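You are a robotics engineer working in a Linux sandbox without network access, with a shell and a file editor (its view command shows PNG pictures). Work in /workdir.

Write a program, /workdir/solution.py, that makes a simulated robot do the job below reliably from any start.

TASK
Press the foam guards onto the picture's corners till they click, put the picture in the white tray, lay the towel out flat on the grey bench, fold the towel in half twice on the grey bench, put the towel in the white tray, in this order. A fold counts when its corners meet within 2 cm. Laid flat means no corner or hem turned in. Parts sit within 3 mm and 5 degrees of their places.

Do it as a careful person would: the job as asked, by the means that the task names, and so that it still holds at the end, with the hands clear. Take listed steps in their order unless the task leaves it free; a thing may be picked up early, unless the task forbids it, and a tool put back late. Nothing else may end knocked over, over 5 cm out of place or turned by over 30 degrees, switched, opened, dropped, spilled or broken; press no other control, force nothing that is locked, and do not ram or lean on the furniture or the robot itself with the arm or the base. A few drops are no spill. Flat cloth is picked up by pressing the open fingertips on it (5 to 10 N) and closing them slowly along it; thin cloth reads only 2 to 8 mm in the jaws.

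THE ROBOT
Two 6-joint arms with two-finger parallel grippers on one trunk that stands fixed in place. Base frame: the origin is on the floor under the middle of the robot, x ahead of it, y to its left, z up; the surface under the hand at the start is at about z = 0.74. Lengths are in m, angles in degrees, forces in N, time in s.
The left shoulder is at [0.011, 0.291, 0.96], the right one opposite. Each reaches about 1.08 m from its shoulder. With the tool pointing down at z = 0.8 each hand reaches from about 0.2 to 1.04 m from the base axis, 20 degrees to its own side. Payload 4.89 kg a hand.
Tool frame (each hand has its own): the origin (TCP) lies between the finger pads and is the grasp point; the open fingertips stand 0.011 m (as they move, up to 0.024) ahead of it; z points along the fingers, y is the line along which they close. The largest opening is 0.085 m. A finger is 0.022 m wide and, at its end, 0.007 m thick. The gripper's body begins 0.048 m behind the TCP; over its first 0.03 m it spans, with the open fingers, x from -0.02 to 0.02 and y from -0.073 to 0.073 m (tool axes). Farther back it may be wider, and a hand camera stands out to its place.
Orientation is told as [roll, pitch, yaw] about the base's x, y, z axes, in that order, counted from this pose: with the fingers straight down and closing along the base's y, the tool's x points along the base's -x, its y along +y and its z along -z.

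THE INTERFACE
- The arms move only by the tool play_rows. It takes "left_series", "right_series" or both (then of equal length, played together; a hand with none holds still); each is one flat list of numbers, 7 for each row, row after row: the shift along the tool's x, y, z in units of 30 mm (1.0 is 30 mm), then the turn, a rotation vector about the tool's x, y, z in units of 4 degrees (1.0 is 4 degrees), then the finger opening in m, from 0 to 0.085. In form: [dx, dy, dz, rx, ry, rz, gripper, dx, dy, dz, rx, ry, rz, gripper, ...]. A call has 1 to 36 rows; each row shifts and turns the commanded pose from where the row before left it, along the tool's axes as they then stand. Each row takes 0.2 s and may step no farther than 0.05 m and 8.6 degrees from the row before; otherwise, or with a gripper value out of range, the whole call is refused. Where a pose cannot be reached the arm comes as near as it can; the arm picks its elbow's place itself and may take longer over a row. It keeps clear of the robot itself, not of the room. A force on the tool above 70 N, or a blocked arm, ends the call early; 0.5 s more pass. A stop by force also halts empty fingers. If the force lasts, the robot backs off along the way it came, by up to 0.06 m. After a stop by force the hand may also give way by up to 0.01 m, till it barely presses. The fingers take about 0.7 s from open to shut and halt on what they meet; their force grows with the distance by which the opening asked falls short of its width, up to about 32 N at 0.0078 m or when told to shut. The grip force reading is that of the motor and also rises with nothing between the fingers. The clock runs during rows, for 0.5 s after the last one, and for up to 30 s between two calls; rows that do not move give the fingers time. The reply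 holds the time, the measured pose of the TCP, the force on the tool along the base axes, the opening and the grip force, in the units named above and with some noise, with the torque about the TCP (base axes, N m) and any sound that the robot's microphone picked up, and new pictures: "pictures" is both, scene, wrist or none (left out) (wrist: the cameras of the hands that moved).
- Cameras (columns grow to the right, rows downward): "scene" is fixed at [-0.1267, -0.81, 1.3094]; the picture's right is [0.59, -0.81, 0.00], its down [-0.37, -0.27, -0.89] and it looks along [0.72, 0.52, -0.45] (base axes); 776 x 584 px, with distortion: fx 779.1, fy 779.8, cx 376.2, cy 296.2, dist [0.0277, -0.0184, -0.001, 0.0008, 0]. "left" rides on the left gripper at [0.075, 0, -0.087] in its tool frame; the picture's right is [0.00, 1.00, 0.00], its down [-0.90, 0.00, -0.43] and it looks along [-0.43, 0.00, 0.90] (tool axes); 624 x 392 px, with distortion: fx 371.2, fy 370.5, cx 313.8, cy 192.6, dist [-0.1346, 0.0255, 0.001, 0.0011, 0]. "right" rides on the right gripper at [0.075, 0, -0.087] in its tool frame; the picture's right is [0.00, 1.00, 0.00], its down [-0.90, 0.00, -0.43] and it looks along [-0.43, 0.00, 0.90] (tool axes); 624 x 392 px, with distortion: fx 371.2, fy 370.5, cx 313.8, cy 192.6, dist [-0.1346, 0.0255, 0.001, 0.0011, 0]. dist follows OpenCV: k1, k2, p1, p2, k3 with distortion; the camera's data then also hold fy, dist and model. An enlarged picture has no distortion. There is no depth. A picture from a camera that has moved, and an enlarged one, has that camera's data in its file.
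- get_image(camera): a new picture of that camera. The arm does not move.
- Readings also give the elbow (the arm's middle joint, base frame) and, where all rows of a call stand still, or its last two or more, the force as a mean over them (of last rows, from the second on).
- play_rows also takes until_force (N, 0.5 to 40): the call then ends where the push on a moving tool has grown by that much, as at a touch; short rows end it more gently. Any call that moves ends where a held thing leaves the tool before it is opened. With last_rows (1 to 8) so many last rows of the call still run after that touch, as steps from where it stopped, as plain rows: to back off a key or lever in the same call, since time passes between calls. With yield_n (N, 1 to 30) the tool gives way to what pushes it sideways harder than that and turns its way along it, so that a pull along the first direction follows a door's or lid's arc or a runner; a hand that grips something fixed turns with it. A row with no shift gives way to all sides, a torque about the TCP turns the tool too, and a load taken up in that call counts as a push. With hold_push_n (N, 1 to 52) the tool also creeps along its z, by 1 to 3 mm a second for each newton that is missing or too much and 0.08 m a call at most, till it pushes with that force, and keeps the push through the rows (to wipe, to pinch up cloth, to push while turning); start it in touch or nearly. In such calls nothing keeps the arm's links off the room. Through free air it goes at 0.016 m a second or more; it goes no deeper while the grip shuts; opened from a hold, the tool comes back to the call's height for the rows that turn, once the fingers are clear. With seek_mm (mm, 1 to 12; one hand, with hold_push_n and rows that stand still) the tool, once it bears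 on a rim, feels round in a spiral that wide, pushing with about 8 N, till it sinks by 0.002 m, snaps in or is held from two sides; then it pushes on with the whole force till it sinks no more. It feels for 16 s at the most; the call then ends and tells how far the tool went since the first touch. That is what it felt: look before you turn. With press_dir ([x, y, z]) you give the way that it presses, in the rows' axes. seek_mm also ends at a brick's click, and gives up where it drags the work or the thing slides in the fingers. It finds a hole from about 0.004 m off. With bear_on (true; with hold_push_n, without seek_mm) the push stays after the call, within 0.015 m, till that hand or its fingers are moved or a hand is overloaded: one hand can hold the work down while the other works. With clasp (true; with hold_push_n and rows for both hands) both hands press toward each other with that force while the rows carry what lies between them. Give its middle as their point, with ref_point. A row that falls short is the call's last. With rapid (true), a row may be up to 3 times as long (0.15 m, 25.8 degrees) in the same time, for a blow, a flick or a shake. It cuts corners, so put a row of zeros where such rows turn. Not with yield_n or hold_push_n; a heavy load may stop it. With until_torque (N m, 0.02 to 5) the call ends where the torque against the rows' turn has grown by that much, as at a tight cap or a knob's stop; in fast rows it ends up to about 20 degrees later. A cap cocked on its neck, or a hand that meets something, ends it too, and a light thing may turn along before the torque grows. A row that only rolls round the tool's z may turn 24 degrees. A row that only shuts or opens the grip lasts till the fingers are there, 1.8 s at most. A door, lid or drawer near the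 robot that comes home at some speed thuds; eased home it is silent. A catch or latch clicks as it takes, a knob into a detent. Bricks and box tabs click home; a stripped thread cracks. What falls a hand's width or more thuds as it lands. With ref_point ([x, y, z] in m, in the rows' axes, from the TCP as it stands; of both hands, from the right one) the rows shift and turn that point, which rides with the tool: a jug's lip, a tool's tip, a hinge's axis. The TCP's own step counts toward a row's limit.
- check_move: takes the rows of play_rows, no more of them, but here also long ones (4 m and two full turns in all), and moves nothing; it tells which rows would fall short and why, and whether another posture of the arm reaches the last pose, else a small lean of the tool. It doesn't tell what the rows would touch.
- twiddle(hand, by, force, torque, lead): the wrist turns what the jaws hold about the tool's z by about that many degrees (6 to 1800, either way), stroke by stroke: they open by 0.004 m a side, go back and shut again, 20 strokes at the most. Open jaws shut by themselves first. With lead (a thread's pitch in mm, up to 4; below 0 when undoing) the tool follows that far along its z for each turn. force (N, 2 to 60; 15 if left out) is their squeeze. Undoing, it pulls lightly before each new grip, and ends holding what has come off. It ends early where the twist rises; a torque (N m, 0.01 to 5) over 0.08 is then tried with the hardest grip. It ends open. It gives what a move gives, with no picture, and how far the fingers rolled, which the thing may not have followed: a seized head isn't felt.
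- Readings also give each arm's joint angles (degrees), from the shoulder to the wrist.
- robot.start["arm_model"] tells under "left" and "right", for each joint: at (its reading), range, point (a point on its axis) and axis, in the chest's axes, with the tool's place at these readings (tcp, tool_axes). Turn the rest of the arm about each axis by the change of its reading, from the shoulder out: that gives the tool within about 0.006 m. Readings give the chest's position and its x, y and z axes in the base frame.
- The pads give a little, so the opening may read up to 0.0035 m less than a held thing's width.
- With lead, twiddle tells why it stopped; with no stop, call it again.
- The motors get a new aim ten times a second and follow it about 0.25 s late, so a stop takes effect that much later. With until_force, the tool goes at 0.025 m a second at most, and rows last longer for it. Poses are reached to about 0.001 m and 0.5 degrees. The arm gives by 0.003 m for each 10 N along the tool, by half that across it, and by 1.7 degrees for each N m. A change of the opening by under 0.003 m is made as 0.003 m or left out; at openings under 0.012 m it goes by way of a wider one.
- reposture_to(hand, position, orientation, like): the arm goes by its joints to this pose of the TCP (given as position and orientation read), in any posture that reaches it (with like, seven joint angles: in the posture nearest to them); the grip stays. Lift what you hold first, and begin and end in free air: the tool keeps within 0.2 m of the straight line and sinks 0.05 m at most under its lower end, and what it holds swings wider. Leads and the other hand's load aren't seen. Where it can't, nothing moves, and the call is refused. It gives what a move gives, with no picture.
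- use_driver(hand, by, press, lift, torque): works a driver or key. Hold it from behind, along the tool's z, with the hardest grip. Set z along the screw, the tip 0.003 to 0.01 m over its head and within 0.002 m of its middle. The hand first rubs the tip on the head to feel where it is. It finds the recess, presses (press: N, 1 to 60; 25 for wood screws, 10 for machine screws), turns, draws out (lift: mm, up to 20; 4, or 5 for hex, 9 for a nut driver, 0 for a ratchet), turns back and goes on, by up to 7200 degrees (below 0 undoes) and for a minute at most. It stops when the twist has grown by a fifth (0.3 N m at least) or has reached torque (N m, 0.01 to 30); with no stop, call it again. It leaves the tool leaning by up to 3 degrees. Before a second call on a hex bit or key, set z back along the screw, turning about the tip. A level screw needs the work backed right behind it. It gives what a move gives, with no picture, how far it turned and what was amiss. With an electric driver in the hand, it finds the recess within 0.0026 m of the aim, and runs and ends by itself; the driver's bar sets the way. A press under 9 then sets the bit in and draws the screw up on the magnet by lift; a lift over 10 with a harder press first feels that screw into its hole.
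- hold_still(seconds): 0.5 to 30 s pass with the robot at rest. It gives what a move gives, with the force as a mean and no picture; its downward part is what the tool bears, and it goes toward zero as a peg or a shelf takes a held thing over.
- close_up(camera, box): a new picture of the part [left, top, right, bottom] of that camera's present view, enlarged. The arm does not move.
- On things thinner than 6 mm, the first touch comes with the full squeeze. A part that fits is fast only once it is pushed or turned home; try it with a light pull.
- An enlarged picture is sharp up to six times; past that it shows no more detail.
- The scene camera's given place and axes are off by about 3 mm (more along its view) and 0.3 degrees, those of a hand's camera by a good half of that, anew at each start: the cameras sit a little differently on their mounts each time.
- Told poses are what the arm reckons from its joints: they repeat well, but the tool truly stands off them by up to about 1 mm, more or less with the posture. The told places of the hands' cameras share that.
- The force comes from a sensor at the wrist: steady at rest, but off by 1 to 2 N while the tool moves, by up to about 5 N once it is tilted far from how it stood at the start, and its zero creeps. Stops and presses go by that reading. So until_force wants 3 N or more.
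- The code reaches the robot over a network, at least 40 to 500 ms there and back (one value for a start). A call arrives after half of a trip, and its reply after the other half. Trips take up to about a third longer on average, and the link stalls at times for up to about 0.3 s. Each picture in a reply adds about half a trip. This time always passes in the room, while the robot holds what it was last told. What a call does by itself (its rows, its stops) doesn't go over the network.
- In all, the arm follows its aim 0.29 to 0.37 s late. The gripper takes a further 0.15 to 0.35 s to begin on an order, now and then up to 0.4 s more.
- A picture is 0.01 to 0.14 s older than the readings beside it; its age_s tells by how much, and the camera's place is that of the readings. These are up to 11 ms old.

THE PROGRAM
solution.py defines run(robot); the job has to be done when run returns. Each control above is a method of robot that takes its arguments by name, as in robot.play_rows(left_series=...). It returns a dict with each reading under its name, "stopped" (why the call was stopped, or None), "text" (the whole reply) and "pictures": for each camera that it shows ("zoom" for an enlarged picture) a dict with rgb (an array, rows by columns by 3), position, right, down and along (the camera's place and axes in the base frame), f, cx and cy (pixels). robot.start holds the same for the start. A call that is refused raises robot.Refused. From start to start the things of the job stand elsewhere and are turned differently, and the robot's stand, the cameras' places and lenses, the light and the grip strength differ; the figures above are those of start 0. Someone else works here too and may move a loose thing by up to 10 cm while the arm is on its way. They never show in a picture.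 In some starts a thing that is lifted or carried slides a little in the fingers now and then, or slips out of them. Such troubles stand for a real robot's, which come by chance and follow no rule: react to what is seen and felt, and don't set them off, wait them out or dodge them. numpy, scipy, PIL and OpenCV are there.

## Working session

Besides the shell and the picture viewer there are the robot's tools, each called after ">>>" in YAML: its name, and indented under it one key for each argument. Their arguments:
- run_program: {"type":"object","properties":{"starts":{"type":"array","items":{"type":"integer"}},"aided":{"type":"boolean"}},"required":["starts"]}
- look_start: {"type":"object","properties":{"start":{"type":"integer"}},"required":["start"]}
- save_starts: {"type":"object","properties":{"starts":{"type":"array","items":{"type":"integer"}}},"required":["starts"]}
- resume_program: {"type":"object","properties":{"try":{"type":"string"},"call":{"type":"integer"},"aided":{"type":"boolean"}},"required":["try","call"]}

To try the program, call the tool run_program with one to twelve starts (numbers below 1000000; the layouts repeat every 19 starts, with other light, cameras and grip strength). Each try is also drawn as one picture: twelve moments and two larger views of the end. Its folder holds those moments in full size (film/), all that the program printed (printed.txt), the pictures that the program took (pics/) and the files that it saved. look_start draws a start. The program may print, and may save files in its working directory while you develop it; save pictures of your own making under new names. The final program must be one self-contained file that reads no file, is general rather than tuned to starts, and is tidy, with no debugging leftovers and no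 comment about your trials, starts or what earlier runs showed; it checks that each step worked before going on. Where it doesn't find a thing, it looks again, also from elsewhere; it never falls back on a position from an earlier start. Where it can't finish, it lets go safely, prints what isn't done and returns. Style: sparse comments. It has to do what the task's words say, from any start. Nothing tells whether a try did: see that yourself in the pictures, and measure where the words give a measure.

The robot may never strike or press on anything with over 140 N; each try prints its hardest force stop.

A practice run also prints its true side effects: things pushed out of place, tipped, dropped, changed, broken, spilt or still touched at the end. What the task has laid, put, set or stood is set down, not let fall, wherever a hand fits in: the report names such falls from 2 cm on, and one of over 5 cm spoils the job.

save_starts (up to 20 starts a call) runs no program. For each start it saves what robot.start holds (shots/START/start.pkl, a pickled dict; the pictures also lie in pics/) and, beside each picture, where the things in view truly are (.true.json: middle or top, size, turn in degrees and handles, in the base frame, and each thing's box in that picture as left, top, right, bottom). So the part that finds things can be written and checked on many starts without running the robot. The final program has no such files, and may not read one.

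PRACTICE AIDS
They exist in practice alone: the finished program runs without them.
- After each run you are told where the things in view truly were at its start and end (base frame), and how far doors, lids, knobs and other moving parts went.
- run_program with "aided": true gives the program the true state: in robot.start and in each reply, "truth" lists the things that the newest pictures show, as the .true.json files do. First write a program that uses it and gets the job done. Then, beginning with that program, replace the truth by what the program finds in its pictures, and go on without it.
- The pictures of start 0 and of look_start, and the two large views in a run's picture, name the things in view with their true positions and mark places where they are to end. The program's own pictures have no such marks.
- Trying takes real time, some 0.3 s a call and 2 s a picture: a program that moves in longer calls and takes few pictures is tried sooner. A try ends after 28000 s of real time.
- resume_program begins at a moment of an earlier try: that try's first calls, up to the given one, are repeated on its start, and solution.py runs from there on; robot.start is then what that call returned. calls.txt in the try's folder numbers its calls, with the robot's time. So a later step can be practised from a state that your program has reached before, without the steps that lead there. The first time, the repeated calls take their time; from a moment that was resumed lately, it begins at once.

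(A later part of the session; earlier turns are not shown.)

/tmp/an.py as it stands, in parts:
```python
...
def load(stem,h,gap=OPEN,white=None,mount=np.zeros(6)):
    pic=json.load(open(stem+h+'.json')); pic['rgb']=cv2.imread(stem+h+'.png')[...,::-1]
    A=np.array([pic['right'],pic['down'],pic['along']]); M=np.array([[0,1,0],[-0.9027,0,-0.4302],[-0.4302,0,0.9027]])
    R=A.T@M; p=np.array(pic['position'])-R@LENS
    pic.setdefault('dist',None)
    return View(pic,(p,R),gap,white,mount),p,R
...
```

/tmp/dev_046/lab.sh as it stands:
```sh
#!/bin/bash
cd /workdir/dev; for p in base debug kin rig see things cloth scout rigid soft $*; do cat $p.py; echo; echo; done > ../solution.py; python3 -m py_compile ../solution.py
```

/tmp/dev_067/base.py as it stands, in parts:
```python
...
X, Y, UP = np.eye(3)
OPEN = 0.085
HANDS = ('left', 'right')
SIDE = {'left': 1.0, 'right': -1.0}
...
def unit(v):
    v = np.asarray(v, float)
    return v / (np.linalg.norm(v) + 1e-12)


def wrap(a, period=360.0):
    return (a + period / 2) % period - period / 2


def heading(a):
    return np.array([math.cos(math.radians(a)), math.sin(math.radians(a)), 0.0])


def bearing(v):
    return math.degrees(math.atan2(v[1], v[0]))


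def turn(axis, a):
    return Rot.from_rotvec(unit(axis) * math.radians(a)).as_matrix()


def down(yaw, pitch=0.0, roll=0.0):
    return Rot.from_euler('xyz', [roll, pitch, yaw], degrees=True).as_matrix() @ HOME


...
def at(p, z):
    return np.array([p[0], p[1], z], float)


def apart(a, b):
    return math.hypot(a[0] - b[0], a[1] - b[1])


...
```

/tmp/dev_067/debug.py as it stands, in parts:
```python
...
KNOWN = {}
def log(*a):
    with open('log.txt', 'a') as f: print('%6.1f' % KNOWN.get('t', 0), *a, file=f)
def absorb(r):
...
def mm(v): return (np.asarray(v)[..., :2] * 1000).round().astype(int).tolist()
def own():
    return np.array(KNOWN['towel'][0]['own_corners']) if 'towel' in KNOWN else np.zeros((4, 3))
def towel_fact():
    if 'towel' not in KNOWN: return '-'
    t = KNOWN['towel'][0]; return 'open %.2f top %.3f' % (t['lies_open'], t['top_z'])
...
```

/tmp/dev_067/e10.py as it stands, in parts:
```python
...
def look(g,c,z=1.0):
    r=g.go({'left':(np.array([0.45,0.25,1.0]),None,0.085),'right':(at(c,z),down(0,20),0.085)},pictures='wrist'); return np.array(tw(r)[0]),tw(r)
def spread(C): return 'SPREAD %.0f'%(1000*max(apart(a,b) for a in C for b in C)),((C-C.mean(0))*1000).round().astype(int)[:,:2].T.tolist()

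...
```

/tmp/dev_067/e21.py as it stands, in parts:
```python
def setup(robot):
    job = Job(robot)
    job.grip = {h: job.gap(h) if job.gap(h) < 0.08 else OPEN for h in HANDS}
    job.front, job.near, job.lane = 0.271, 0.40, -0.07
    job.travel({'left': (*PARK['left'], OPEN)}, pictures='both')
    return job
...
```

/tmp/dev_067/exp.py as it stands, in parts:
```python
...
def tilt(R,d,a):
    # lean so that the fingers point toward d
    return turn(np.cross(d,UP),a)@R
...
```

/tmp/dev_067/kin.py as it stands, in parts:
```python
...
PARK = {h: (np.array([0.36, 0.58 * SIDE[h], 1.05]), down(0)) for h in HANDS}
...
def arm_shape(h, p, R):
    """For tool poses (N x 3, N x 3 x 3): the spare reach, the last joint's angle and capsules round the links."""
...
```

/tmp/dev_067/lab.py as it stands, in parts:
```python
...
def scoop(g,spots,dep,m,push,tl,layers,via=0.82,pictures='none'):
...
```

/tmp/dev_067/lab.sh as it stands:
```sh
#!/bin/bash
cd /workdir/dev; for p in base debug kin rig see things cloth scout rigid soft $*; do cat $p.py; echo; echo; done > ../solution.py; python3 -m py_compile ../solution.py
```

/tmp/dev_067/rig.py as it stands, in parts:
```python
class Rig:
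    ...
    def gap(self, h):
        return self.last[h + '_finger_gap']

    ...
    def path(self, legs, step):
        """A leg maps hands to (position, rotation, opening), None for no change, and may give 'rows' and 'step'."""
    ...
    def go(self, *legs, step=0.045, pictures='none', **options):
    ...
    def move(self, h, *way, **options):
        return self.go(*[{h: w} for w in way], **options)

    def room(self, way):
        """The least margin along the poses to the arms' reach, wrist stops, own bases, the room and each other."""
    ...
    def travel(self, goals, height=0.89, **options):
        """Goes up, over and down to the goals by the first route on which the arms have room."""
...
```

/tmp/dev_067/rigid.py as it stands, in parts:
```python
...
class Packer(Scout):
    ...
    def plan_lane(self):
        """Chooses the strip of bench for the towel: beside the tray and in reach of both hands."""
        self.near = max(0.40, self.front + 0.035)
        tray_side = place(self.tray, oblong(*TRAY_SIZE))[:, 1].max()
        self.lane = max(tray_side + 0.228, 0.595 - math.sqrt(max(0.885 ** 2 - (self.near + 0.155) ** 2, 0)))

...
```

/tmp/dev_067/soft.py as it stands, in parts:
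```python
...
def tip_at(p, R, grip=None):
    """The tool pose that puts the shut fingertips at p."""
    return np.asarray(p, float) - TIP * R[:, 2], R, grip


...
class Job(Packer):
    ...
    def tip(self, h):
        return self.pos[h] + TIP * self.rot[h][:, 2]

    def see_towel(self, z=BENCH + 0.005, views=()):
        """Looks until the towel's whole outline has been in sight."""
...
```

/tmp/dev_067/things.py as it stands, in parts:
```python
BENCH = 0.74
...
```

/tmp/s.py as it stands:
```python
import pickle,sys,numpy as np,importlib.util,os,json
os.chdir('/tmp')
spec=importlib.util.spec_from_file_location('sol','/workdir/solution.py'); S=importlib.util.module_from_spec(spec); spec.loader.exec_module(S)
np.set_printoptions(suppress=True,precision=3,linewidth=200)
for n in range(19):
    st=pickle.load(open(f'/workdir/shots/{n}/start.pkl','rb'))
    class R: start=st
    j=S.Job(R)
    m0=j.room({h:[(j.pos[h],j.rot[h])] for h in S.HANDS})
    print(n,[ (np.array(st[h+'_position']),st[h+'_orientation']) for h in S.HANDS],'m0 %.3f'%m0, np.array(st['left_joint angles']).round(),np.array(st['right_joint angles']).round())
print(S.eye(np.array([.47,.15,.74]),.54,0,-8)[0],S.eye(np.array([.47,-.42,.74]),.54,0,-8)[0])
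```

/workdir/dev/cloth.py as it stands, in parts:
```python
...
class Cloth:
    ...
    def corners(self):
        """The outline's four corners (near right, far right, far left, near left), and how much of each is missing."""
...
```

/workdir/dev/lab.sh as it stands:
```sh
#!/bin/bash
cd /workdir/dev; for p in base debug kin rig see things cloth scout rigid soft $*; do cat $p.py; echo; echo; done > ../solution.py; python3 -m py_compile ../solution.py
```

```bash
cd /workdir; cat > dev/e39.py <<'E'
def ssnap(job, tag, P, half=70):
    pic = job.robot.start['pictures'].get('scene') or KNOWN['scene']
    d = np.array(P) - pic['position']; u = pic['cx'] + pic['f'] * (d @ pic['right']) / (d @ pic['along']); v = pic['cy'] + pic['f'] * (d @ pic['down']) / (d @ pic['along'])
    u, v = int(np.clip(u, half * 1.3, 775 - half * 1.3)), int(np.clip(v, half, 583 - half))
    r = job.robot.close_up(camera='scene', box=[int(u - half * 1.25), v - half, int(u + half * 1.25), v + half]); absorb(r) if 't' in r else None
    z = r['pictures']['zoom']['rgb']
    KNOWN.setdefault('snaps', []).append(cv2.putText(cv2.resize(np.ascontiguousarray(z[..., :3]), (375, 300), interpolation=cv2.INTER_AREA), tag, (4, 18), 0, 0.6, (255, 255, 0), 2))
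    S = KNOWN['snaps'] + [KNOWN['snaps'][0] * 0] * (-len(KNOWN['snaps']) % 4)
    cv2.imwrite('snaps.png', np.vstack([np.hstack(S[i:i + 4]) for i in range(0, len(S), 4)])[..., ::-1])
def run(robot):
    job = setup(robot); KNOWN['scene'] = job.last['pictures']['scene']
    job.look('right', (0.55, -0.45, 0.75), 0.45, 0)
    t = KNOWN['white tray'][0]; job.tray = np.array([*t['centre'][:2], t['yaw']])
    job.front = KNOWN['grey bench'][0]['top'][0] - 0.4; job.plan_lane(); job.towel = namedtuple('T', 'centre')(np.array([job.near + 0.1, job.lane + 0.07, 0.75]))
    for xl, xr, dl, dr, squeeze, lean, film in V:
        near_right, far_right, far_left, near_left = job.see_towel(BENCH + 0.012).corners()[0]
        y0 = bearing(far_left - near_left); e, w = heading(y0), heading(y0 + 90)
        C = own(); order = KNOWN.setdefault('order', np.argsort(C[:, 2])); a = (C[order[1:]] - C[order[0]]) @ turn(UP, y0)
        mid = (near_left + far_right) / 2
        def shot(tag):
            job.go({'left': (), 'right': ()}, pictures='wrist'); C = own()[order]
            log(tag, [job.gap(h) for h in HANDS], ((C[0] - at(near_left, BENCH)) @ turn(UP, y0) * 1000).round(), ((C[1:] - C[0]) @ turn(UP, y0) * 1000).round().astype(int).tolist())
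            if film: ssnap(job, tag, at(mid, 0.80))
        edge = unit(far_right - near_right)
        spots = {'left': (near_left + xl * e, w, down(y0)), 'right': (near_right + edge * (xr - (near_right - near_left) @ e), -w, down(y0))}
        job.scoop(spots, dl, 8, 12, 4)
        job.go({h: (None, None, 0.0) for h in HANDS}); shot('gripped')
        T, R = {h: job.tip(h) for h in HANDS}, dict(job.rot)
        def both(z, q, l, dx=0): return {h: tip_at(at(T[h] - SIDE[h] * w * q / 2 + dx * e, z), tilt(R[h], -SIDE[h] * w, l)) for h in HANDS}
        log('room', job.room({h: [p[:2]] for h, p in both(0.86, squeeze, lean).items()}), apart(T['left'], T['right']))
        job.go(both(0.77, squeeze, lean), both(0.87, squeeze, lean), step=0.015); shot('up')
        job.go(both(0.87, squeeze, lean, 0.05), both(0.87, squeeze, lean), both(0.77, squeeze, lean), both(0.748, 0, 0), step=0.015); shot('down')
        job.go({h: (job.pos[h] + 0.006 * UP, None, 0.04) for h in HANDS}, {h: () for h in HANDS} | {'rows': 2})
        job.go({h: (job.pos[h] + SIDE[h] * 0.04 * w + 0.012 * UP,) for h in HANDS}, {h: (job.pos[h] + SIDE[h] * 0.06 * w + 0.08 * UP,) for h in HANDS}, step=0.012); shot('free')
        C = own(); D = (C[order[1:]] - C[order[0]]) @ turn(UP, y0)
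        log('V', (xl, xr, dl, dr, squeeze, lean), 'from', mm(a), 'DELTA', mm(D - a), spread()[0], (C[order, 2] * 1000).round(), towel_fact())
        job.travel({'left': (*PARK['left'], OPEN)})
V = ((0.095, 0.105, 0.04, 0.04, 0.015, 0, 1), (0.06, 0.14, 0.04, 0.04, 0.015, 0, 1))
E
dev/lab.sh e21 e39; python3 - <<'E'
import glob,json,sys
sys.path.insert(0,'/tmp')
exec(open('/tmp/an.py').read())
seen=set()
for d in sorted(glob.glob('/workdir/shots/*'),key=lambda d:int(d.split('/')[-1])):
    s=int(d.split('/')[-1])
    if s%19 in seen: continue
    T=[t for f in glob.glob(d+'/**/*.true.json',recursive=True) for t in (lambda j: j if isinstance(j,list) else j.get('things',[]))(json.load(open(f)))]
    tr=[t for t in T if t['name']=='white tray']; b=[t for t in T if t['name']=='grey bench']
    if not tr: continue
    seen.add(s%19); c=np.array(tr[0]['centre']); yaw=wrap(tr[0]['yaw']+90,180); w=heading(yaw+90)
    out=[]
    for lean in (12,33,50):
        p,R,_=tip_at(at(c,0.79)+0.04*w,tilt(down(yaw),-w,lean)); out.append(round(float(arm_shape('left',p[None],R[None])[0][0]),3))
    print(s%19,c[:2].round(3),round(yaw),'front %.2f'%(b[0]['top'][0]-0.4),out)
E
```

```text
Traceback (most recent call last):
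  File "<stdin>", line 11, in <module>
KeyError: 'centre'
```

>>> resume_program:
  try: "067_start25"
  call: 144
  aided: true

```text
start 25: the program ran to its end; ended at 600 s after 38 calls; force stops 0; side effects: none; picture: runs/070_start25/film.png
truly, at the start (base frame, m): corner guard middle [0.568, 0.107, 0.763], turned -18.0 degrees; corner guard middle [0.591, 0.18, 0.763], turned -18.0 degrees; corner guard middle [0.663, 0.077, 0.763], turned -18.0 degrees; corner guard middle [0.687, 0.149, 0.763], turned -18.0 degrees; picture middle [0.678, 0.286, 0.764], turned -18.0 degrees; white tray top [0.483, -0.477, 0.744], turned -90.0 degrees; towel middle [0.454, -0.053, 0.762], its own corners [[0.417, -0.078, 0.743], [0.511, -0.146, 0.743], [0.489, 0.087, 0.743], [0.315, -0.033, 0.743]], 26% lying open; grey bench top [0.72, -0.12, 0.74], turned -90.0 degrees; picture board middle [0.654, 0.212, 0.749], turned -18.0 degrees; white tray middle [0.483, -0.477, 0.767], turned -90.0 degrees
truly, at the end (base frame, m): corner guard middle [0.466, -0.543, 0.763], turned 90.0 degrees; corner guard middle [0.373, -0.544, 0.763], turned 1.0 degrees; corner guard middle [0.465, -0.41, 0.763], turned -179.0 degrees; corner guard middle [0.372, -0.411, 0.763], turned -89.0 degrees; picture middle [0.419, -0.477, 0.754], turned 90.0 degrees; towel middle [0.495, -0.006, 0.752], its own corners [[0.407, 0.079, 0.755], [0.405, 0.081, 0.744], [0.406, 0.065, 0.743], [0.401, 0.063, 0.763]], 26% lying open; grey bench top [0.72, -0.12, 0.74], turned -90.0 degrees; white tray middle [0.483, -0.477, 0.767], turned -90.0 degrees; picture board middle [0.506, 0.301, 0.749], turned -17.0 degrees
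```

```bash
cd /workdir; cut -c1-200 runs/070_start25/log.txt; python3 - <<'E'
import glob,json,sys
exec(open('/tmp/an.py').read())
seen=set()
for d in sorted(glob.glob('/workdir/shots/*'),key=lambda d:int(d.split('/')[-1])):
    s=int(d.split('/')[-1])
    if s%19 in seen: continue
    T=[t for f in glob.glob(d+'/**/*.true.json',recursive=True) for t in (lambda j: j if isinstance(j,list) else j.get('things',[]))(json.load(open(f)))]
    tr=[t for t in T if t['name']=='white tray']; b=[t for t in T if t['name']=='grey bench']
    if not tr: continue
    seen.add(s%19); c=np.array(tr[0].get('centre',tr[0].get('top'))); yaw=wrap(tr[0]['yaw']+90,180); w=heading(yaw+90)
    out=[]
    for lean in (12,33,50):
        p,R,_=tip_at(at(c,0.79)+0.04*w,tilt(down(yaw),-w,lean)); out.append(round(float(arm_shape('left',p[None],R[None])[0][0]),3))
    print(s%19,c[:2].round(3),round(yaw),'front %.2f'%(b[0]['top'][0]-0.4),out)
E
```

```text
 540.2 scoop [(0.008, 0.7471), (0.0145, 0.7456)]
 542.3 gripped [0.008, 0.0145] [11. -4.  5.] [[-4, 3, 7], [0, 5, 17], [-2, -9, 21]]
 542.3 room 0.024929338378442734 0.07543107309962313
 546.7 up [0.0076, 0.0141] [  9. -13.  96.] [[2, 7, 14], [2, 7, 40], [0, -6, 40]]
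 552.6 down [0.0076, 0.0141] [  6. -13.   6.] [[1, 9, 7], [2, 11, 18], [0, -3, 22]]
 558.6 free [0.0403, 0.0399] [  2. -11.   3.] [[0, 8, 5], [1, 11, 12], [0, -3, 21]]
 558.6 V (0.095, 0.105, 0.04, 0.04, 0.015, 0) from [[3, 2], [9, 6], [10, -7]] DELTA [[-3, 6], [-8, 5], [-10, 4]] SPREAD 14 [743. 748. 755. 764.] open 0.25 top 0.775
 576.8 scoop [(0.0084, 0.7477), (0.0115, 0.7469)]
 579.0 gripped [0.0084, 0.0115] [ 18. -19.   7.] [[2, 16, 0], [2, 18, 27], [-4, -1, 33]]
 579.0 room 0.0511962357788851 0.10318690272196586
 583.5 up [0.0084, 0.0111] [ 11. -42. 100.] [[8, 28, 23], [10, 31, 48], [2, 3, 63]]
 589.4 down [0.0084, 0.0111] [ 17. -19.   3.] [[6, 15, 0], [2, 16, 28], [-6, -3, 35]]
 595.5 free [0.0403, 0.0403] [14.  1.  3.] [[-2, 16, 1], [0, 14, 12], [-5, -2, 20]]
 595.5 V (0.06, 0.14, 0.04, 0.04, 0.015, 0) from [[0, 8], [1, 11], [0, -3]] DELTA [[-1, 8], [0, 3], [-5, 1]] SPREAD 18 [743. 744. 755. 763.] open 0.26 top 0.772
0 [ 0.565 -0.541] -4 front 0.37 [-0.084, -0.016, 0.016]
1 [ 0.524 -0.553] -11 front 0.32 [-0.081, -0.017, 0.013]
2 [ 0.458 -0.547] -1 front 0.27 [-0.037, 0.037, 0.071]
3 [ 0.612 -0.447] 17 front 0.42 [-0.015, 0.063, 0.098]
4 [ 0.462 -0.509] 8 front 0.27 [0.001, 0.079, 0.114]
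5 [ 0.474 -0.424] -21 front 0.27 [0.045, 0.098, 0.125]
6 [ 0.483 -0.477] 0 front 0.32 [0.016, 0.089, 0.122]
7 [ 0.545 -0.604] 2 front 0.37 [-0.125, -0.052, -0.018]
8 [ 0.509 -0.529] -13 front 0.32 [-0.055, 0.008, 0.037]
9 [ 0.516 -0.661] -4 front 0.32 [-0.168, -0.097, -0.064]
10 [ 0.541 -0.507] 8 front 0.37 [-0.033, 0.043, 0.077]
11 [ 0.384 -0.571] 5 front 0.22 [-0.028, 0.05, 0.086]
12 [ 0.453 -0.557] 5 front 0.27 [-0.041, 0.036, 0.071]
13 [ 0.476 -0.569] -17 front 0.27 [-0.08, -0.018, 0.011]
14 [ 0.473 -0.414] 28 front 0.27 [0.087, 0.167, 0.203]
15 [ 0.398 -0.476] -2 front 0.22 [0.052, 0.127, 0.161]
16 [ 0.478 -0.543] 22 front 0.27 [-0.033, 0.046, 0.083]
17 [ 0.389 -0.459] -9 front 0.22 [0.066, 0.136, 0.169]
18 [ 0.473 -0.54 ] 3 front 0.27 [-0.035, 0.041, 0.075]
```

View /workdir/runs/070_start25/snaps.png

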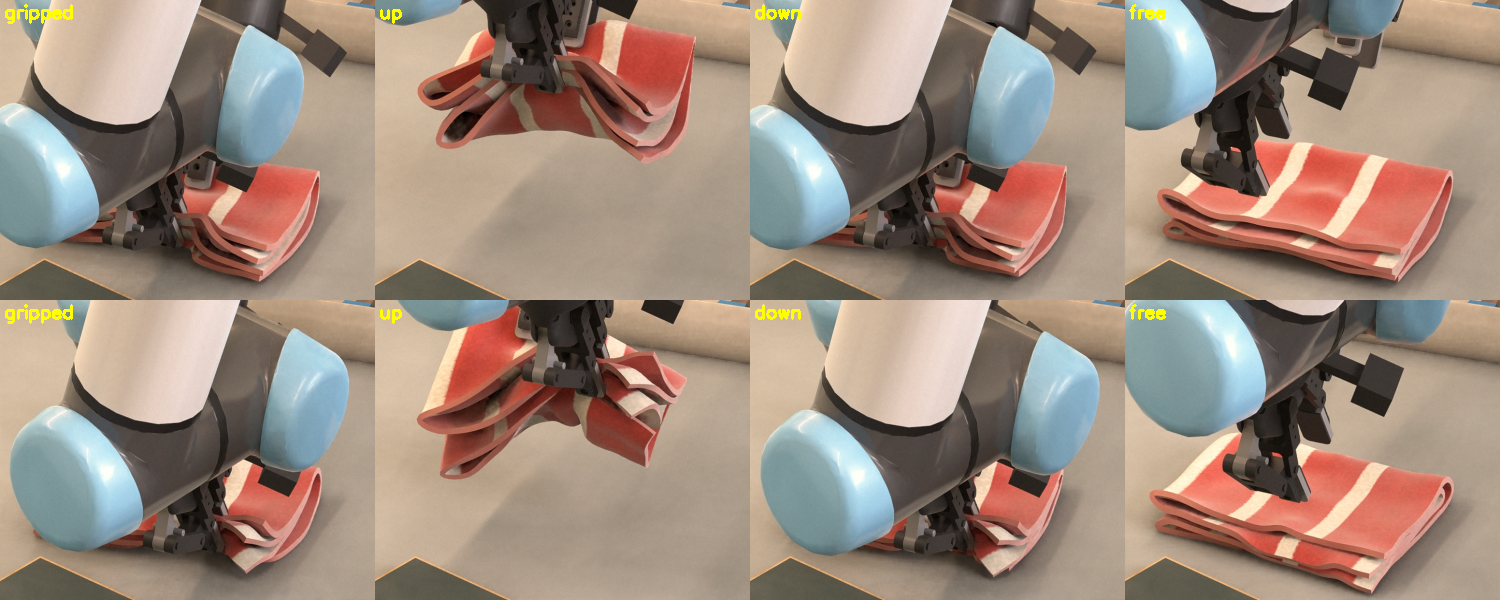

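```bash
cd /workdir; python3 - <<'E'
s=open('dev/e39.py').read()
s=s.replace("""        job.scoop(spots, dl, 8, 12, 4)
""","""        if xl is None:
            h = 'right'; job.scoop({h: spots[h]}, dr, 8, 12, 4); job.move(h, (None, None, 0.0)); T, R = job.tip(h), job.rot[h]
            def one(dy, z, l): return tip_at(at(T + dy * w, z), tilt(R, w, l))
            job.move(h, one(0.003, 0.78, lean / 2), one(0.02, 0.83, lean), one(0.03, 0.89, lean), step=0.015); shot('up')
            job.move(h, one(0.07, 0.89, lean), one(0.07, 0.855, lean), one(0.055, 0.83, lean), step=0.015); shot('touch')
            job.move(h, one(0.02, 0.78, lean / 2), one(0, 0.75, 0), step=0.015); shot('down')
            job.move(h, (job.pos[h] + 0.006 * UP, None, 0.04), (), ()); job.move(h, (job.pos[h] - 0.04 * w + 0.012 * UP,), (job.pos[h] - 0.06 * w + 0.08 * UP,), step=0.012); shot('free')
            C = own(); D = (C[order[1:]] - C[order[0]]) @ turn(UP, y0)
            log('V one', (xr, dr, lean), 'from', mm(a), 'DELTA', mm(D - a), spread()[0], (C[order, 2] * 1000).round(), towel_fact()); continue
        job.scoop(spots, dl, 8, 12, 4)
""").replace("near_left + xl * e","near_left + (xl or 0) * e")
s=s[:s.index('V = ((')]+"V = ((None, 0.1, 0, 0.05, 0, 0, 1), (None, 0.1, 0, 0.05, 0, 30, 1), (None, 0.08, 0, 0.035, 0, 15, 1))\n"
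open('dev/e39.py','w').write(s)
E
dev/lab.sh e21 e39
```

```text
(no output)
```

>>> resume_program:
  try: "067_start25"
  call: 144
  aided: true

```text
start 25: the program ran to its end; ended at 622 s after 56 calls; force stops 0; side effects: none; picture: runs/071_start25/film.png
truly, at the start (base frame, m): corner guard middle [0.568, 0.107, 0.763], turned -18.0 degrees; corner guard middle [0.591, 0.18, 0.763], turned -18.0 degrees; corner guard middle [0.663, 0.077, 0.763], turned -18.0 degrees; corner guard middle [0.687, 0.149, 0.763], turned -18.0 degrees; picture middle [0.678, 0.286, 0.764], turned -18.0 degrees; white tray top [0.483, -0.477, 0.744], turned -90.0 degrees; towel middle [0.454, -0.053, 0.762], its own corners [[0.417, -0.078, 0.743], [0.511, -0.146, 0.743], [0.489, 0.087, 0.743], [0.315, -0.033, 0.743]], 26% lying open; grey bench top [0.72, -0.12, 0.74], turned -90.0 degrees; picture board middle [0.654, 0.212, 0.749], turned -18.0 degrees; white tray middle [0.483, -0.477, 0.767], turned -90.0 degrees
truly, at the end (base frame, m): corner guard middle [0.466, -0.543, 0.763], turned 90.0 degrees; corner guard middle [0.373, -0.544, 0.763], turned 1.0 degrees; corner guard middle [0.465, -0.41, 0.763], turned -179.0 degrees; corner guard middle [0.372, -0.411, 0.763], turned -89.0 degrees; picture middle [0.419, -0.477, 0.754], turned 90.0 degrees; towel middle [0.493, 0.012, 0.757], its own corners [[0.398, 0.081, 0.749], [0.402, 0.081, 0.743], [0.437, 0.081, 0.743], [0.399, 0.067, 0.759]], 23% lying open; grey bench top [0.72, -0.12, 0.74], turned -90.0 degrees; white tray middle [0.483, -0.477, 0.767], turned -90.0 degrees; picture board middle [0.506, 0.301, 0.749], turned -17.0 degrees
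```

```bash
cd /workdir; cut -c1-200 runs/071_start25/log.txt
```

```text
 538.9 scoop [(0.0132, 0.7466)]
 544.5 up [0.0853, 0.0132] [ 14. -61.  31.] [[-11, 7, 20], [-8, 13, 29], [-8, 18, 47]]
 548.6 touch [0.0853, 0.0132] [ 14. -15.   3.] [[-10, -3, 3], [-8, 5, 3], [-7, 3, 17]]
 552.8 down [0.0853, 0.0132] [ 14. -10.   3.] [[-11, -4, 3], [-6, 9, 9], [-6, -6, 20]]
 558.8 free [0.0853, 0.0399] [14. -7.  3.] [[-13, -3, 4], [-9, 10, 10], [-8, -4, 20]]
 558.8 V one (0.1, 0.05, 0) from [[3, 2], [9, 6], [10, -7]] DELTA [[-16, -5], [-18, 4], [-18, 3]] SPREAD 14 [743. 747. 753. 763.] open 0.25 top 0.783
 571.2 scoop [(0.0124, 0.747)]
 576.5 up [0.0853, 0.0115] [ 49. -34.  17.] [[-17, 3, 17], [-14, 11, 24], [-21, 10, 45]]
 580.6 touch [0.0853, 0.0115] [52. 18.  3.] [[-28, 0, 0], [-33, 8, 0], [-32, -3, 12]]
 584.5 down [0.0853, 0.0115] [46. 13.  4.] [[-26, -3, 1], [-32, 2, 7], [-33, -14, 18]]
 590.6 free [0.0853, 0.0397] [45. 14.  3.] [[-27, -3, 1], [-33, 2, 7], [-35, -13, 19]]
 590.6 V one (0.1, 0.05, 30) from [[-13, -3], [-9, 10], [-8, -4]] DELTA [[-14, -1], [-24, -9], [-27, -9]] SPREAD 38 [743. 744. 750. 762.] open 0.24 top 0.781
 601.7 scoop [(0.0107, 0.7486)]
 607.0 up [0.0853, 0.0105] [ 31. -45.  18.] [[-29, 5, 24], [-33, 8, 34], [-33, 12, 59]]
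 611.2 touch [0.0853, 0.0105] [36. -0.  3.] [[-34, 3, 0], [-41, 3, 5], [-41, -3, 21]]
 615.2 down [0.0853, 0.0105] [35.  3.  3.] [[-35, -2, 0], [-39, -3, 6], [-36, -18, 17]]
 621.2 free [0.0853, 0.0403] [32.  3.  3.] [[-35, -3, 0], [-39, -4, 6], [-36, -18, 16]]
 621.2 V one (0.08, 0.035, 15) from [[-26, -7], [-33, -2], [-33, -17]] DELTA [[-8, 3], [-6, -2], [-3, 0]] SPREAD 40 [743. 743. 749. 759.] open 0.23 top 0.781
```

View /workdir/runs/071_start25/snaps.png

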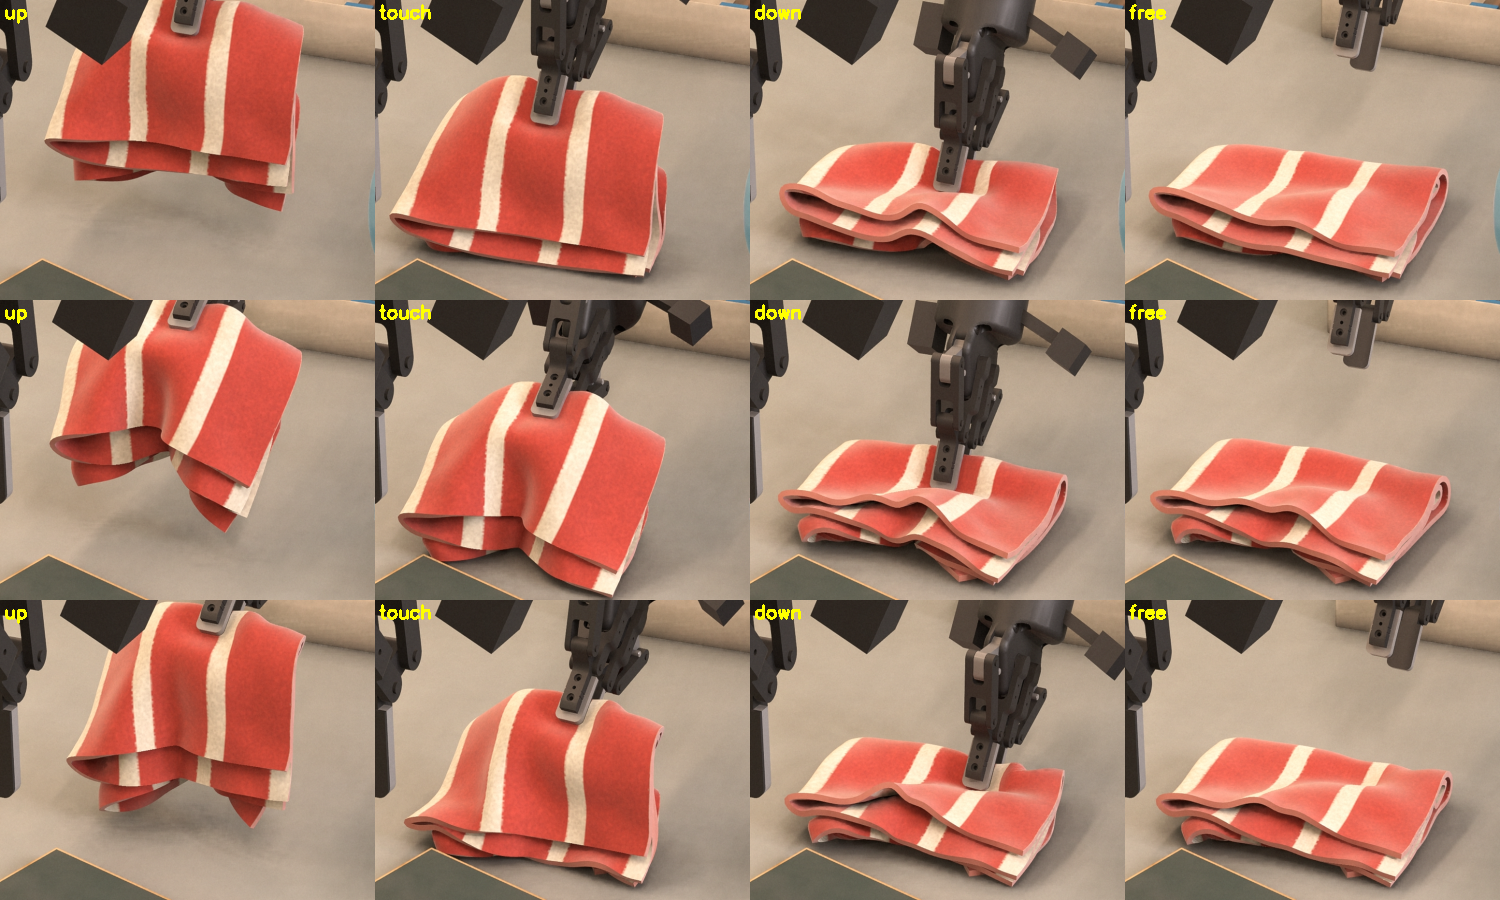

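```bash
cd /workdir; cat /tmp/a4.py; cat /tmp/ed.py; grep -h "flat?" runs/06[07]_start*/log.txt | awk '{print}' | grep -E "area 0.1(1[789]|2)" | cut -c20-130 | head -30
```

```text
exec(open('/tmp/an.py').read())
E=[]
for d in sorted(glob.glob('/workdir/runs/06[07]_start*')):
    S=states(d)
    if 'FOLD2' not in S: continue
    W,M=whites(d),mounts(d); H=held(d); stems=[f[:-10] for f in sorted(glob.glob(d+'/pics/*_right.json'))]
    s1=stems[stems.index(H[-2])+1]; s2=stems[stems.index(H[-1])+1]; s0=stems[stems.index(H[-2])-1]
    F=S['flat']; c=F.mean(0); along=heading(S['yaw']); left=heading(S['yaw']+90)
    t0=Cloth([load(s0,h,OPEN,W[h],M[h])[0] for h in HANDS],c,0.46,0.745); c0=t0.corners()[0]
    near,far=t0.hem(c0[3],along,left),t0.hem(c0[2],-along,left)
    t1=Cloth([load(s1,h,OPEN,W[h],M[h])[0] for h in HANDS],c,0.46,0.748); c1=t1.corners()[0]
    tl,tr=t1.top_corner(c1[3],along,left,far,0.751),t1.top_corner(c1[0],along,-left,far,0.751)
    t2=Cloth([load(s2,'right',OPEN,W['right'],M['right'])[0]],c,0.46,0.752); c2=t2.corners()[0]
    tt=t2.top_corner(c2[3],along,left,near,0.763)
    f=lambda p,q: np.full(2,np.nan) if p is None else (local(at(q,S['yaw']),p)*1000).round()
    e=[f(tl,S['FOLD1'][1]),f(tr,S['FOLD1'][2]),f(tt,S['FOLD2'][3]),f(c1[3],S['FOLD1'][0]),f(c1[0],S['FOLD1'][3]),f(c2[3],S['FOLD2'][0])]
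    print(d[-10:],near,far,*e); E.append(np.ravel(e))
print(np.nanmedian(E,0).round(1),np.nanstd(E,0).round(1))
def sub(f,a,b,n=1):
    f='/workdir/dev/'+f; s=open(f).read(); assert s.count(a)>=1,(f,a); open(f,'w').write(s.replace(a,b) if n==0 else s.replace(a,b,n))
def cut(f,a,b,new):
    f='/workdir/dev/'+f; s=open(f).read(); i=s.index(a); j=len(s) if b is None else s.index(b,i); open(f,'w').write(s[:i]+new+s[j:])
.1237 [-2. -5.  1. -1.] [2. 2. 1. 2.] [[[1, 1]], [[0, -1]], [[0, -1]], [[2, -2]]] open 1.00 top 0.747
.1238 [ 1.  2.  0. -1.] [2. 1. 1. 2.] [[[3, 1]], [[1, 1]], [[-1, -2]], [[0, -1]]] open 1.00 top 0.746
.1205 [ -5.  -4.  -2. -36.] [2. 2. 1. 3.] [[[6, 0]], [[-1, 2]], [[-1, -1]], [[-27, 8]]] open 0.98 top 0.761
.1197 [ -3.  -6.  -9. -28.] [2. 4. 3. 1.] [[[4, 0]], [[1, 2]], [[1, -1]], [[-22, 7]]] open 0.97 top 0.760
.1211 [ 104. -124.  117. -119.] [3. 1. 2. 5.] [[[1, 3]], [[-1, 3]], [[0, -1]], [[0, -3]]] open 1.00 top 0.752
.1229 [ 5. -7.  1. -2.] [2. 2. 2. 3.] [[[5, -1]], [[-1, 2]], [[0, -1]], [[2, 1]]] open 1.00 top 0.747
.1203 [ 115. -123.  111. -132.] [3. 1. 6. 3.] [[[-4, 3]], [[-3, 2]], [[-2, 4]], [[2, 4]]] open 0.98 top 0.756
.1219 [-1. -4. -1. -5.] [1. 1. 2. 2.] [[[-1, 1]], [[-3, 3]], [[-3, -2]], [[-1, -3]]] open 1.00 top 0.748
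.1194 [-21.  -1.  -2.  -1.] [12.  1.  2.  3.] [[[-8, -1]], [[-4, 3]], [[-2, -3]], [[-3, -5]]] open 0.98 top 0.7
.1197 [-14.  -5.  -9.   1.] [1. 1. 2. 2.] [[[-3, 1]], [[0, 3]], [[-1, -2]], [[-1, -6]]] open 0.98 top 0.751
.1220 [ 1. -6.  0. -4.] [2. 1. 2. 2.] [[[2, 1]], [[-3, 3]], [[-3, -2]], [[1, 0]]] open 1.00 top 0.746
.1179 [ -4.  -3.  -0. -22.] [3. 1. 1. 7.] [[[3, 0]], [[-2, 2]], [[-2, -1]], [[-5, 4]]] open 0.96 top 0.761
.1241 [-0. -4.  1.  2.] [2. 1. 3. 2.] [[[2, 1]], [[-1, 2]], [[1, 1]], [[1, -2]]] open 1.00 top 0.747
.1229 [-1.  1.  2. -7.] [3. 1. 1. 2.] [[[0, 3]], [[-4, 3]], [[-5, 0]], [[0, 0]]] open 1.00 top 0.747
.1196 [-26.  -7.  -1.   0.] [3. 4. 1. 3.] [[[-5, -1]], [[-5, 2]], [[-3, -1]], [[-2, 0]]] open 0.96 top 0.765
.1237 [ 2. -0. -1.  1.] [2. 1. 2. 1.] [[[-2, 1]], [[0, 2]], [[-1, -2]], [[0, 0]]] open 0.99 top 0.749
.1229 [ 1. -4.  5. -2.] [4. 2. 2. 3.] [[[1, 0]], [[-2, -1]], [[0, 0]], [[3, -2]]] open 1.00 top 0.748
.1216 [-1. -6. -0. -3.] [3. 1. 1. 1.] [[[1, 2]], [[-2, 2]], [[-2, -2]], [[2, -2]]] open 0.99 top 0.747
.1189 [ -4. -35. -12.  -2.] [ 3. 30.  1.  4.] [[[-4, 0]], [[17, -28]], [[-2, -2]], [[0, -2]]] open 0.98 top 0.7
.1188 [-10. -37. -11.  -5.] [ 0. 30.  2.  4.] [[[2, -1]], [[14, -26]], [[-2, -1]], [[-1, -4]]] open 0.98 top 0.
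.1230 [-2. -2. -3. -5.] [2. 0. 1. 2.] [[[0, 0]], [[-3, 1]], [[-2, -1]], [[1, -3]]] open 1.00 top 0.747
.1209 [ 109. -124.  118. -120.] [3. 1. 1. 3.] [[[-1, 4]], [[-3, 3]], [[-1, -1]], [[0, -3]]] open 1.00 top 0.752
.1192 [ 107. -121.  115. -134.] [2. 1. 2. 2.] [[[1, 4]], [[-3, 3]], [[-1, -3]], [[4, -1]]] open 0.98 top 0.757
.1229 [-0. -2.  0. -5.] [2. 1. 2. 2.] [[[1, 2]], [[-3, 4]], [[-3, 0]], [[1, -1]]] open 1.00 top 0.746
.1196 [-16. -14.  -2.  -1.] [4. 1. 2. 1.] [[[0, -2]], [[-3, 2]], [[0, -3]], [[2, -4]]] open 0.98 top 0.749
.1182 [-55.   2.  -0.  -6.] [4. 1. 1. 1.] [[[-28, -40]], [[-3, 1]], [[-3, -3]], [[5, -2]]] open 0.97 top 0.762
.1170 [-57.   4. -13.  -8.] [4. 1. 4. 0.] [[[-30, -39]], [[-6, 2]], [[0, -4]], [[5, -1]]] open 0.96 top 0.761
.1223 [ 2. -8. -1. -9.] [9. 1. 2. 1.] [[[-7, -18]], [[-3, 2]], [[-3, -1]], [[4, -1]]] open 1.00 top 0.749
.1227 [ 2. -4. -2. -3.] [5. 2. 2. 1.] [[[-1, -3]], [[-3, 2]], [[-3, -3]], [[4, -1]]] open 1.00 top 0.748
.1217 [ 106. -125.  117. -120.] [5. 1. 2. 4.] [[[-1, 3]], [[1, 2]], [[-2, -2]], [[-2, -2]]] open 0.99 top 0.751
```

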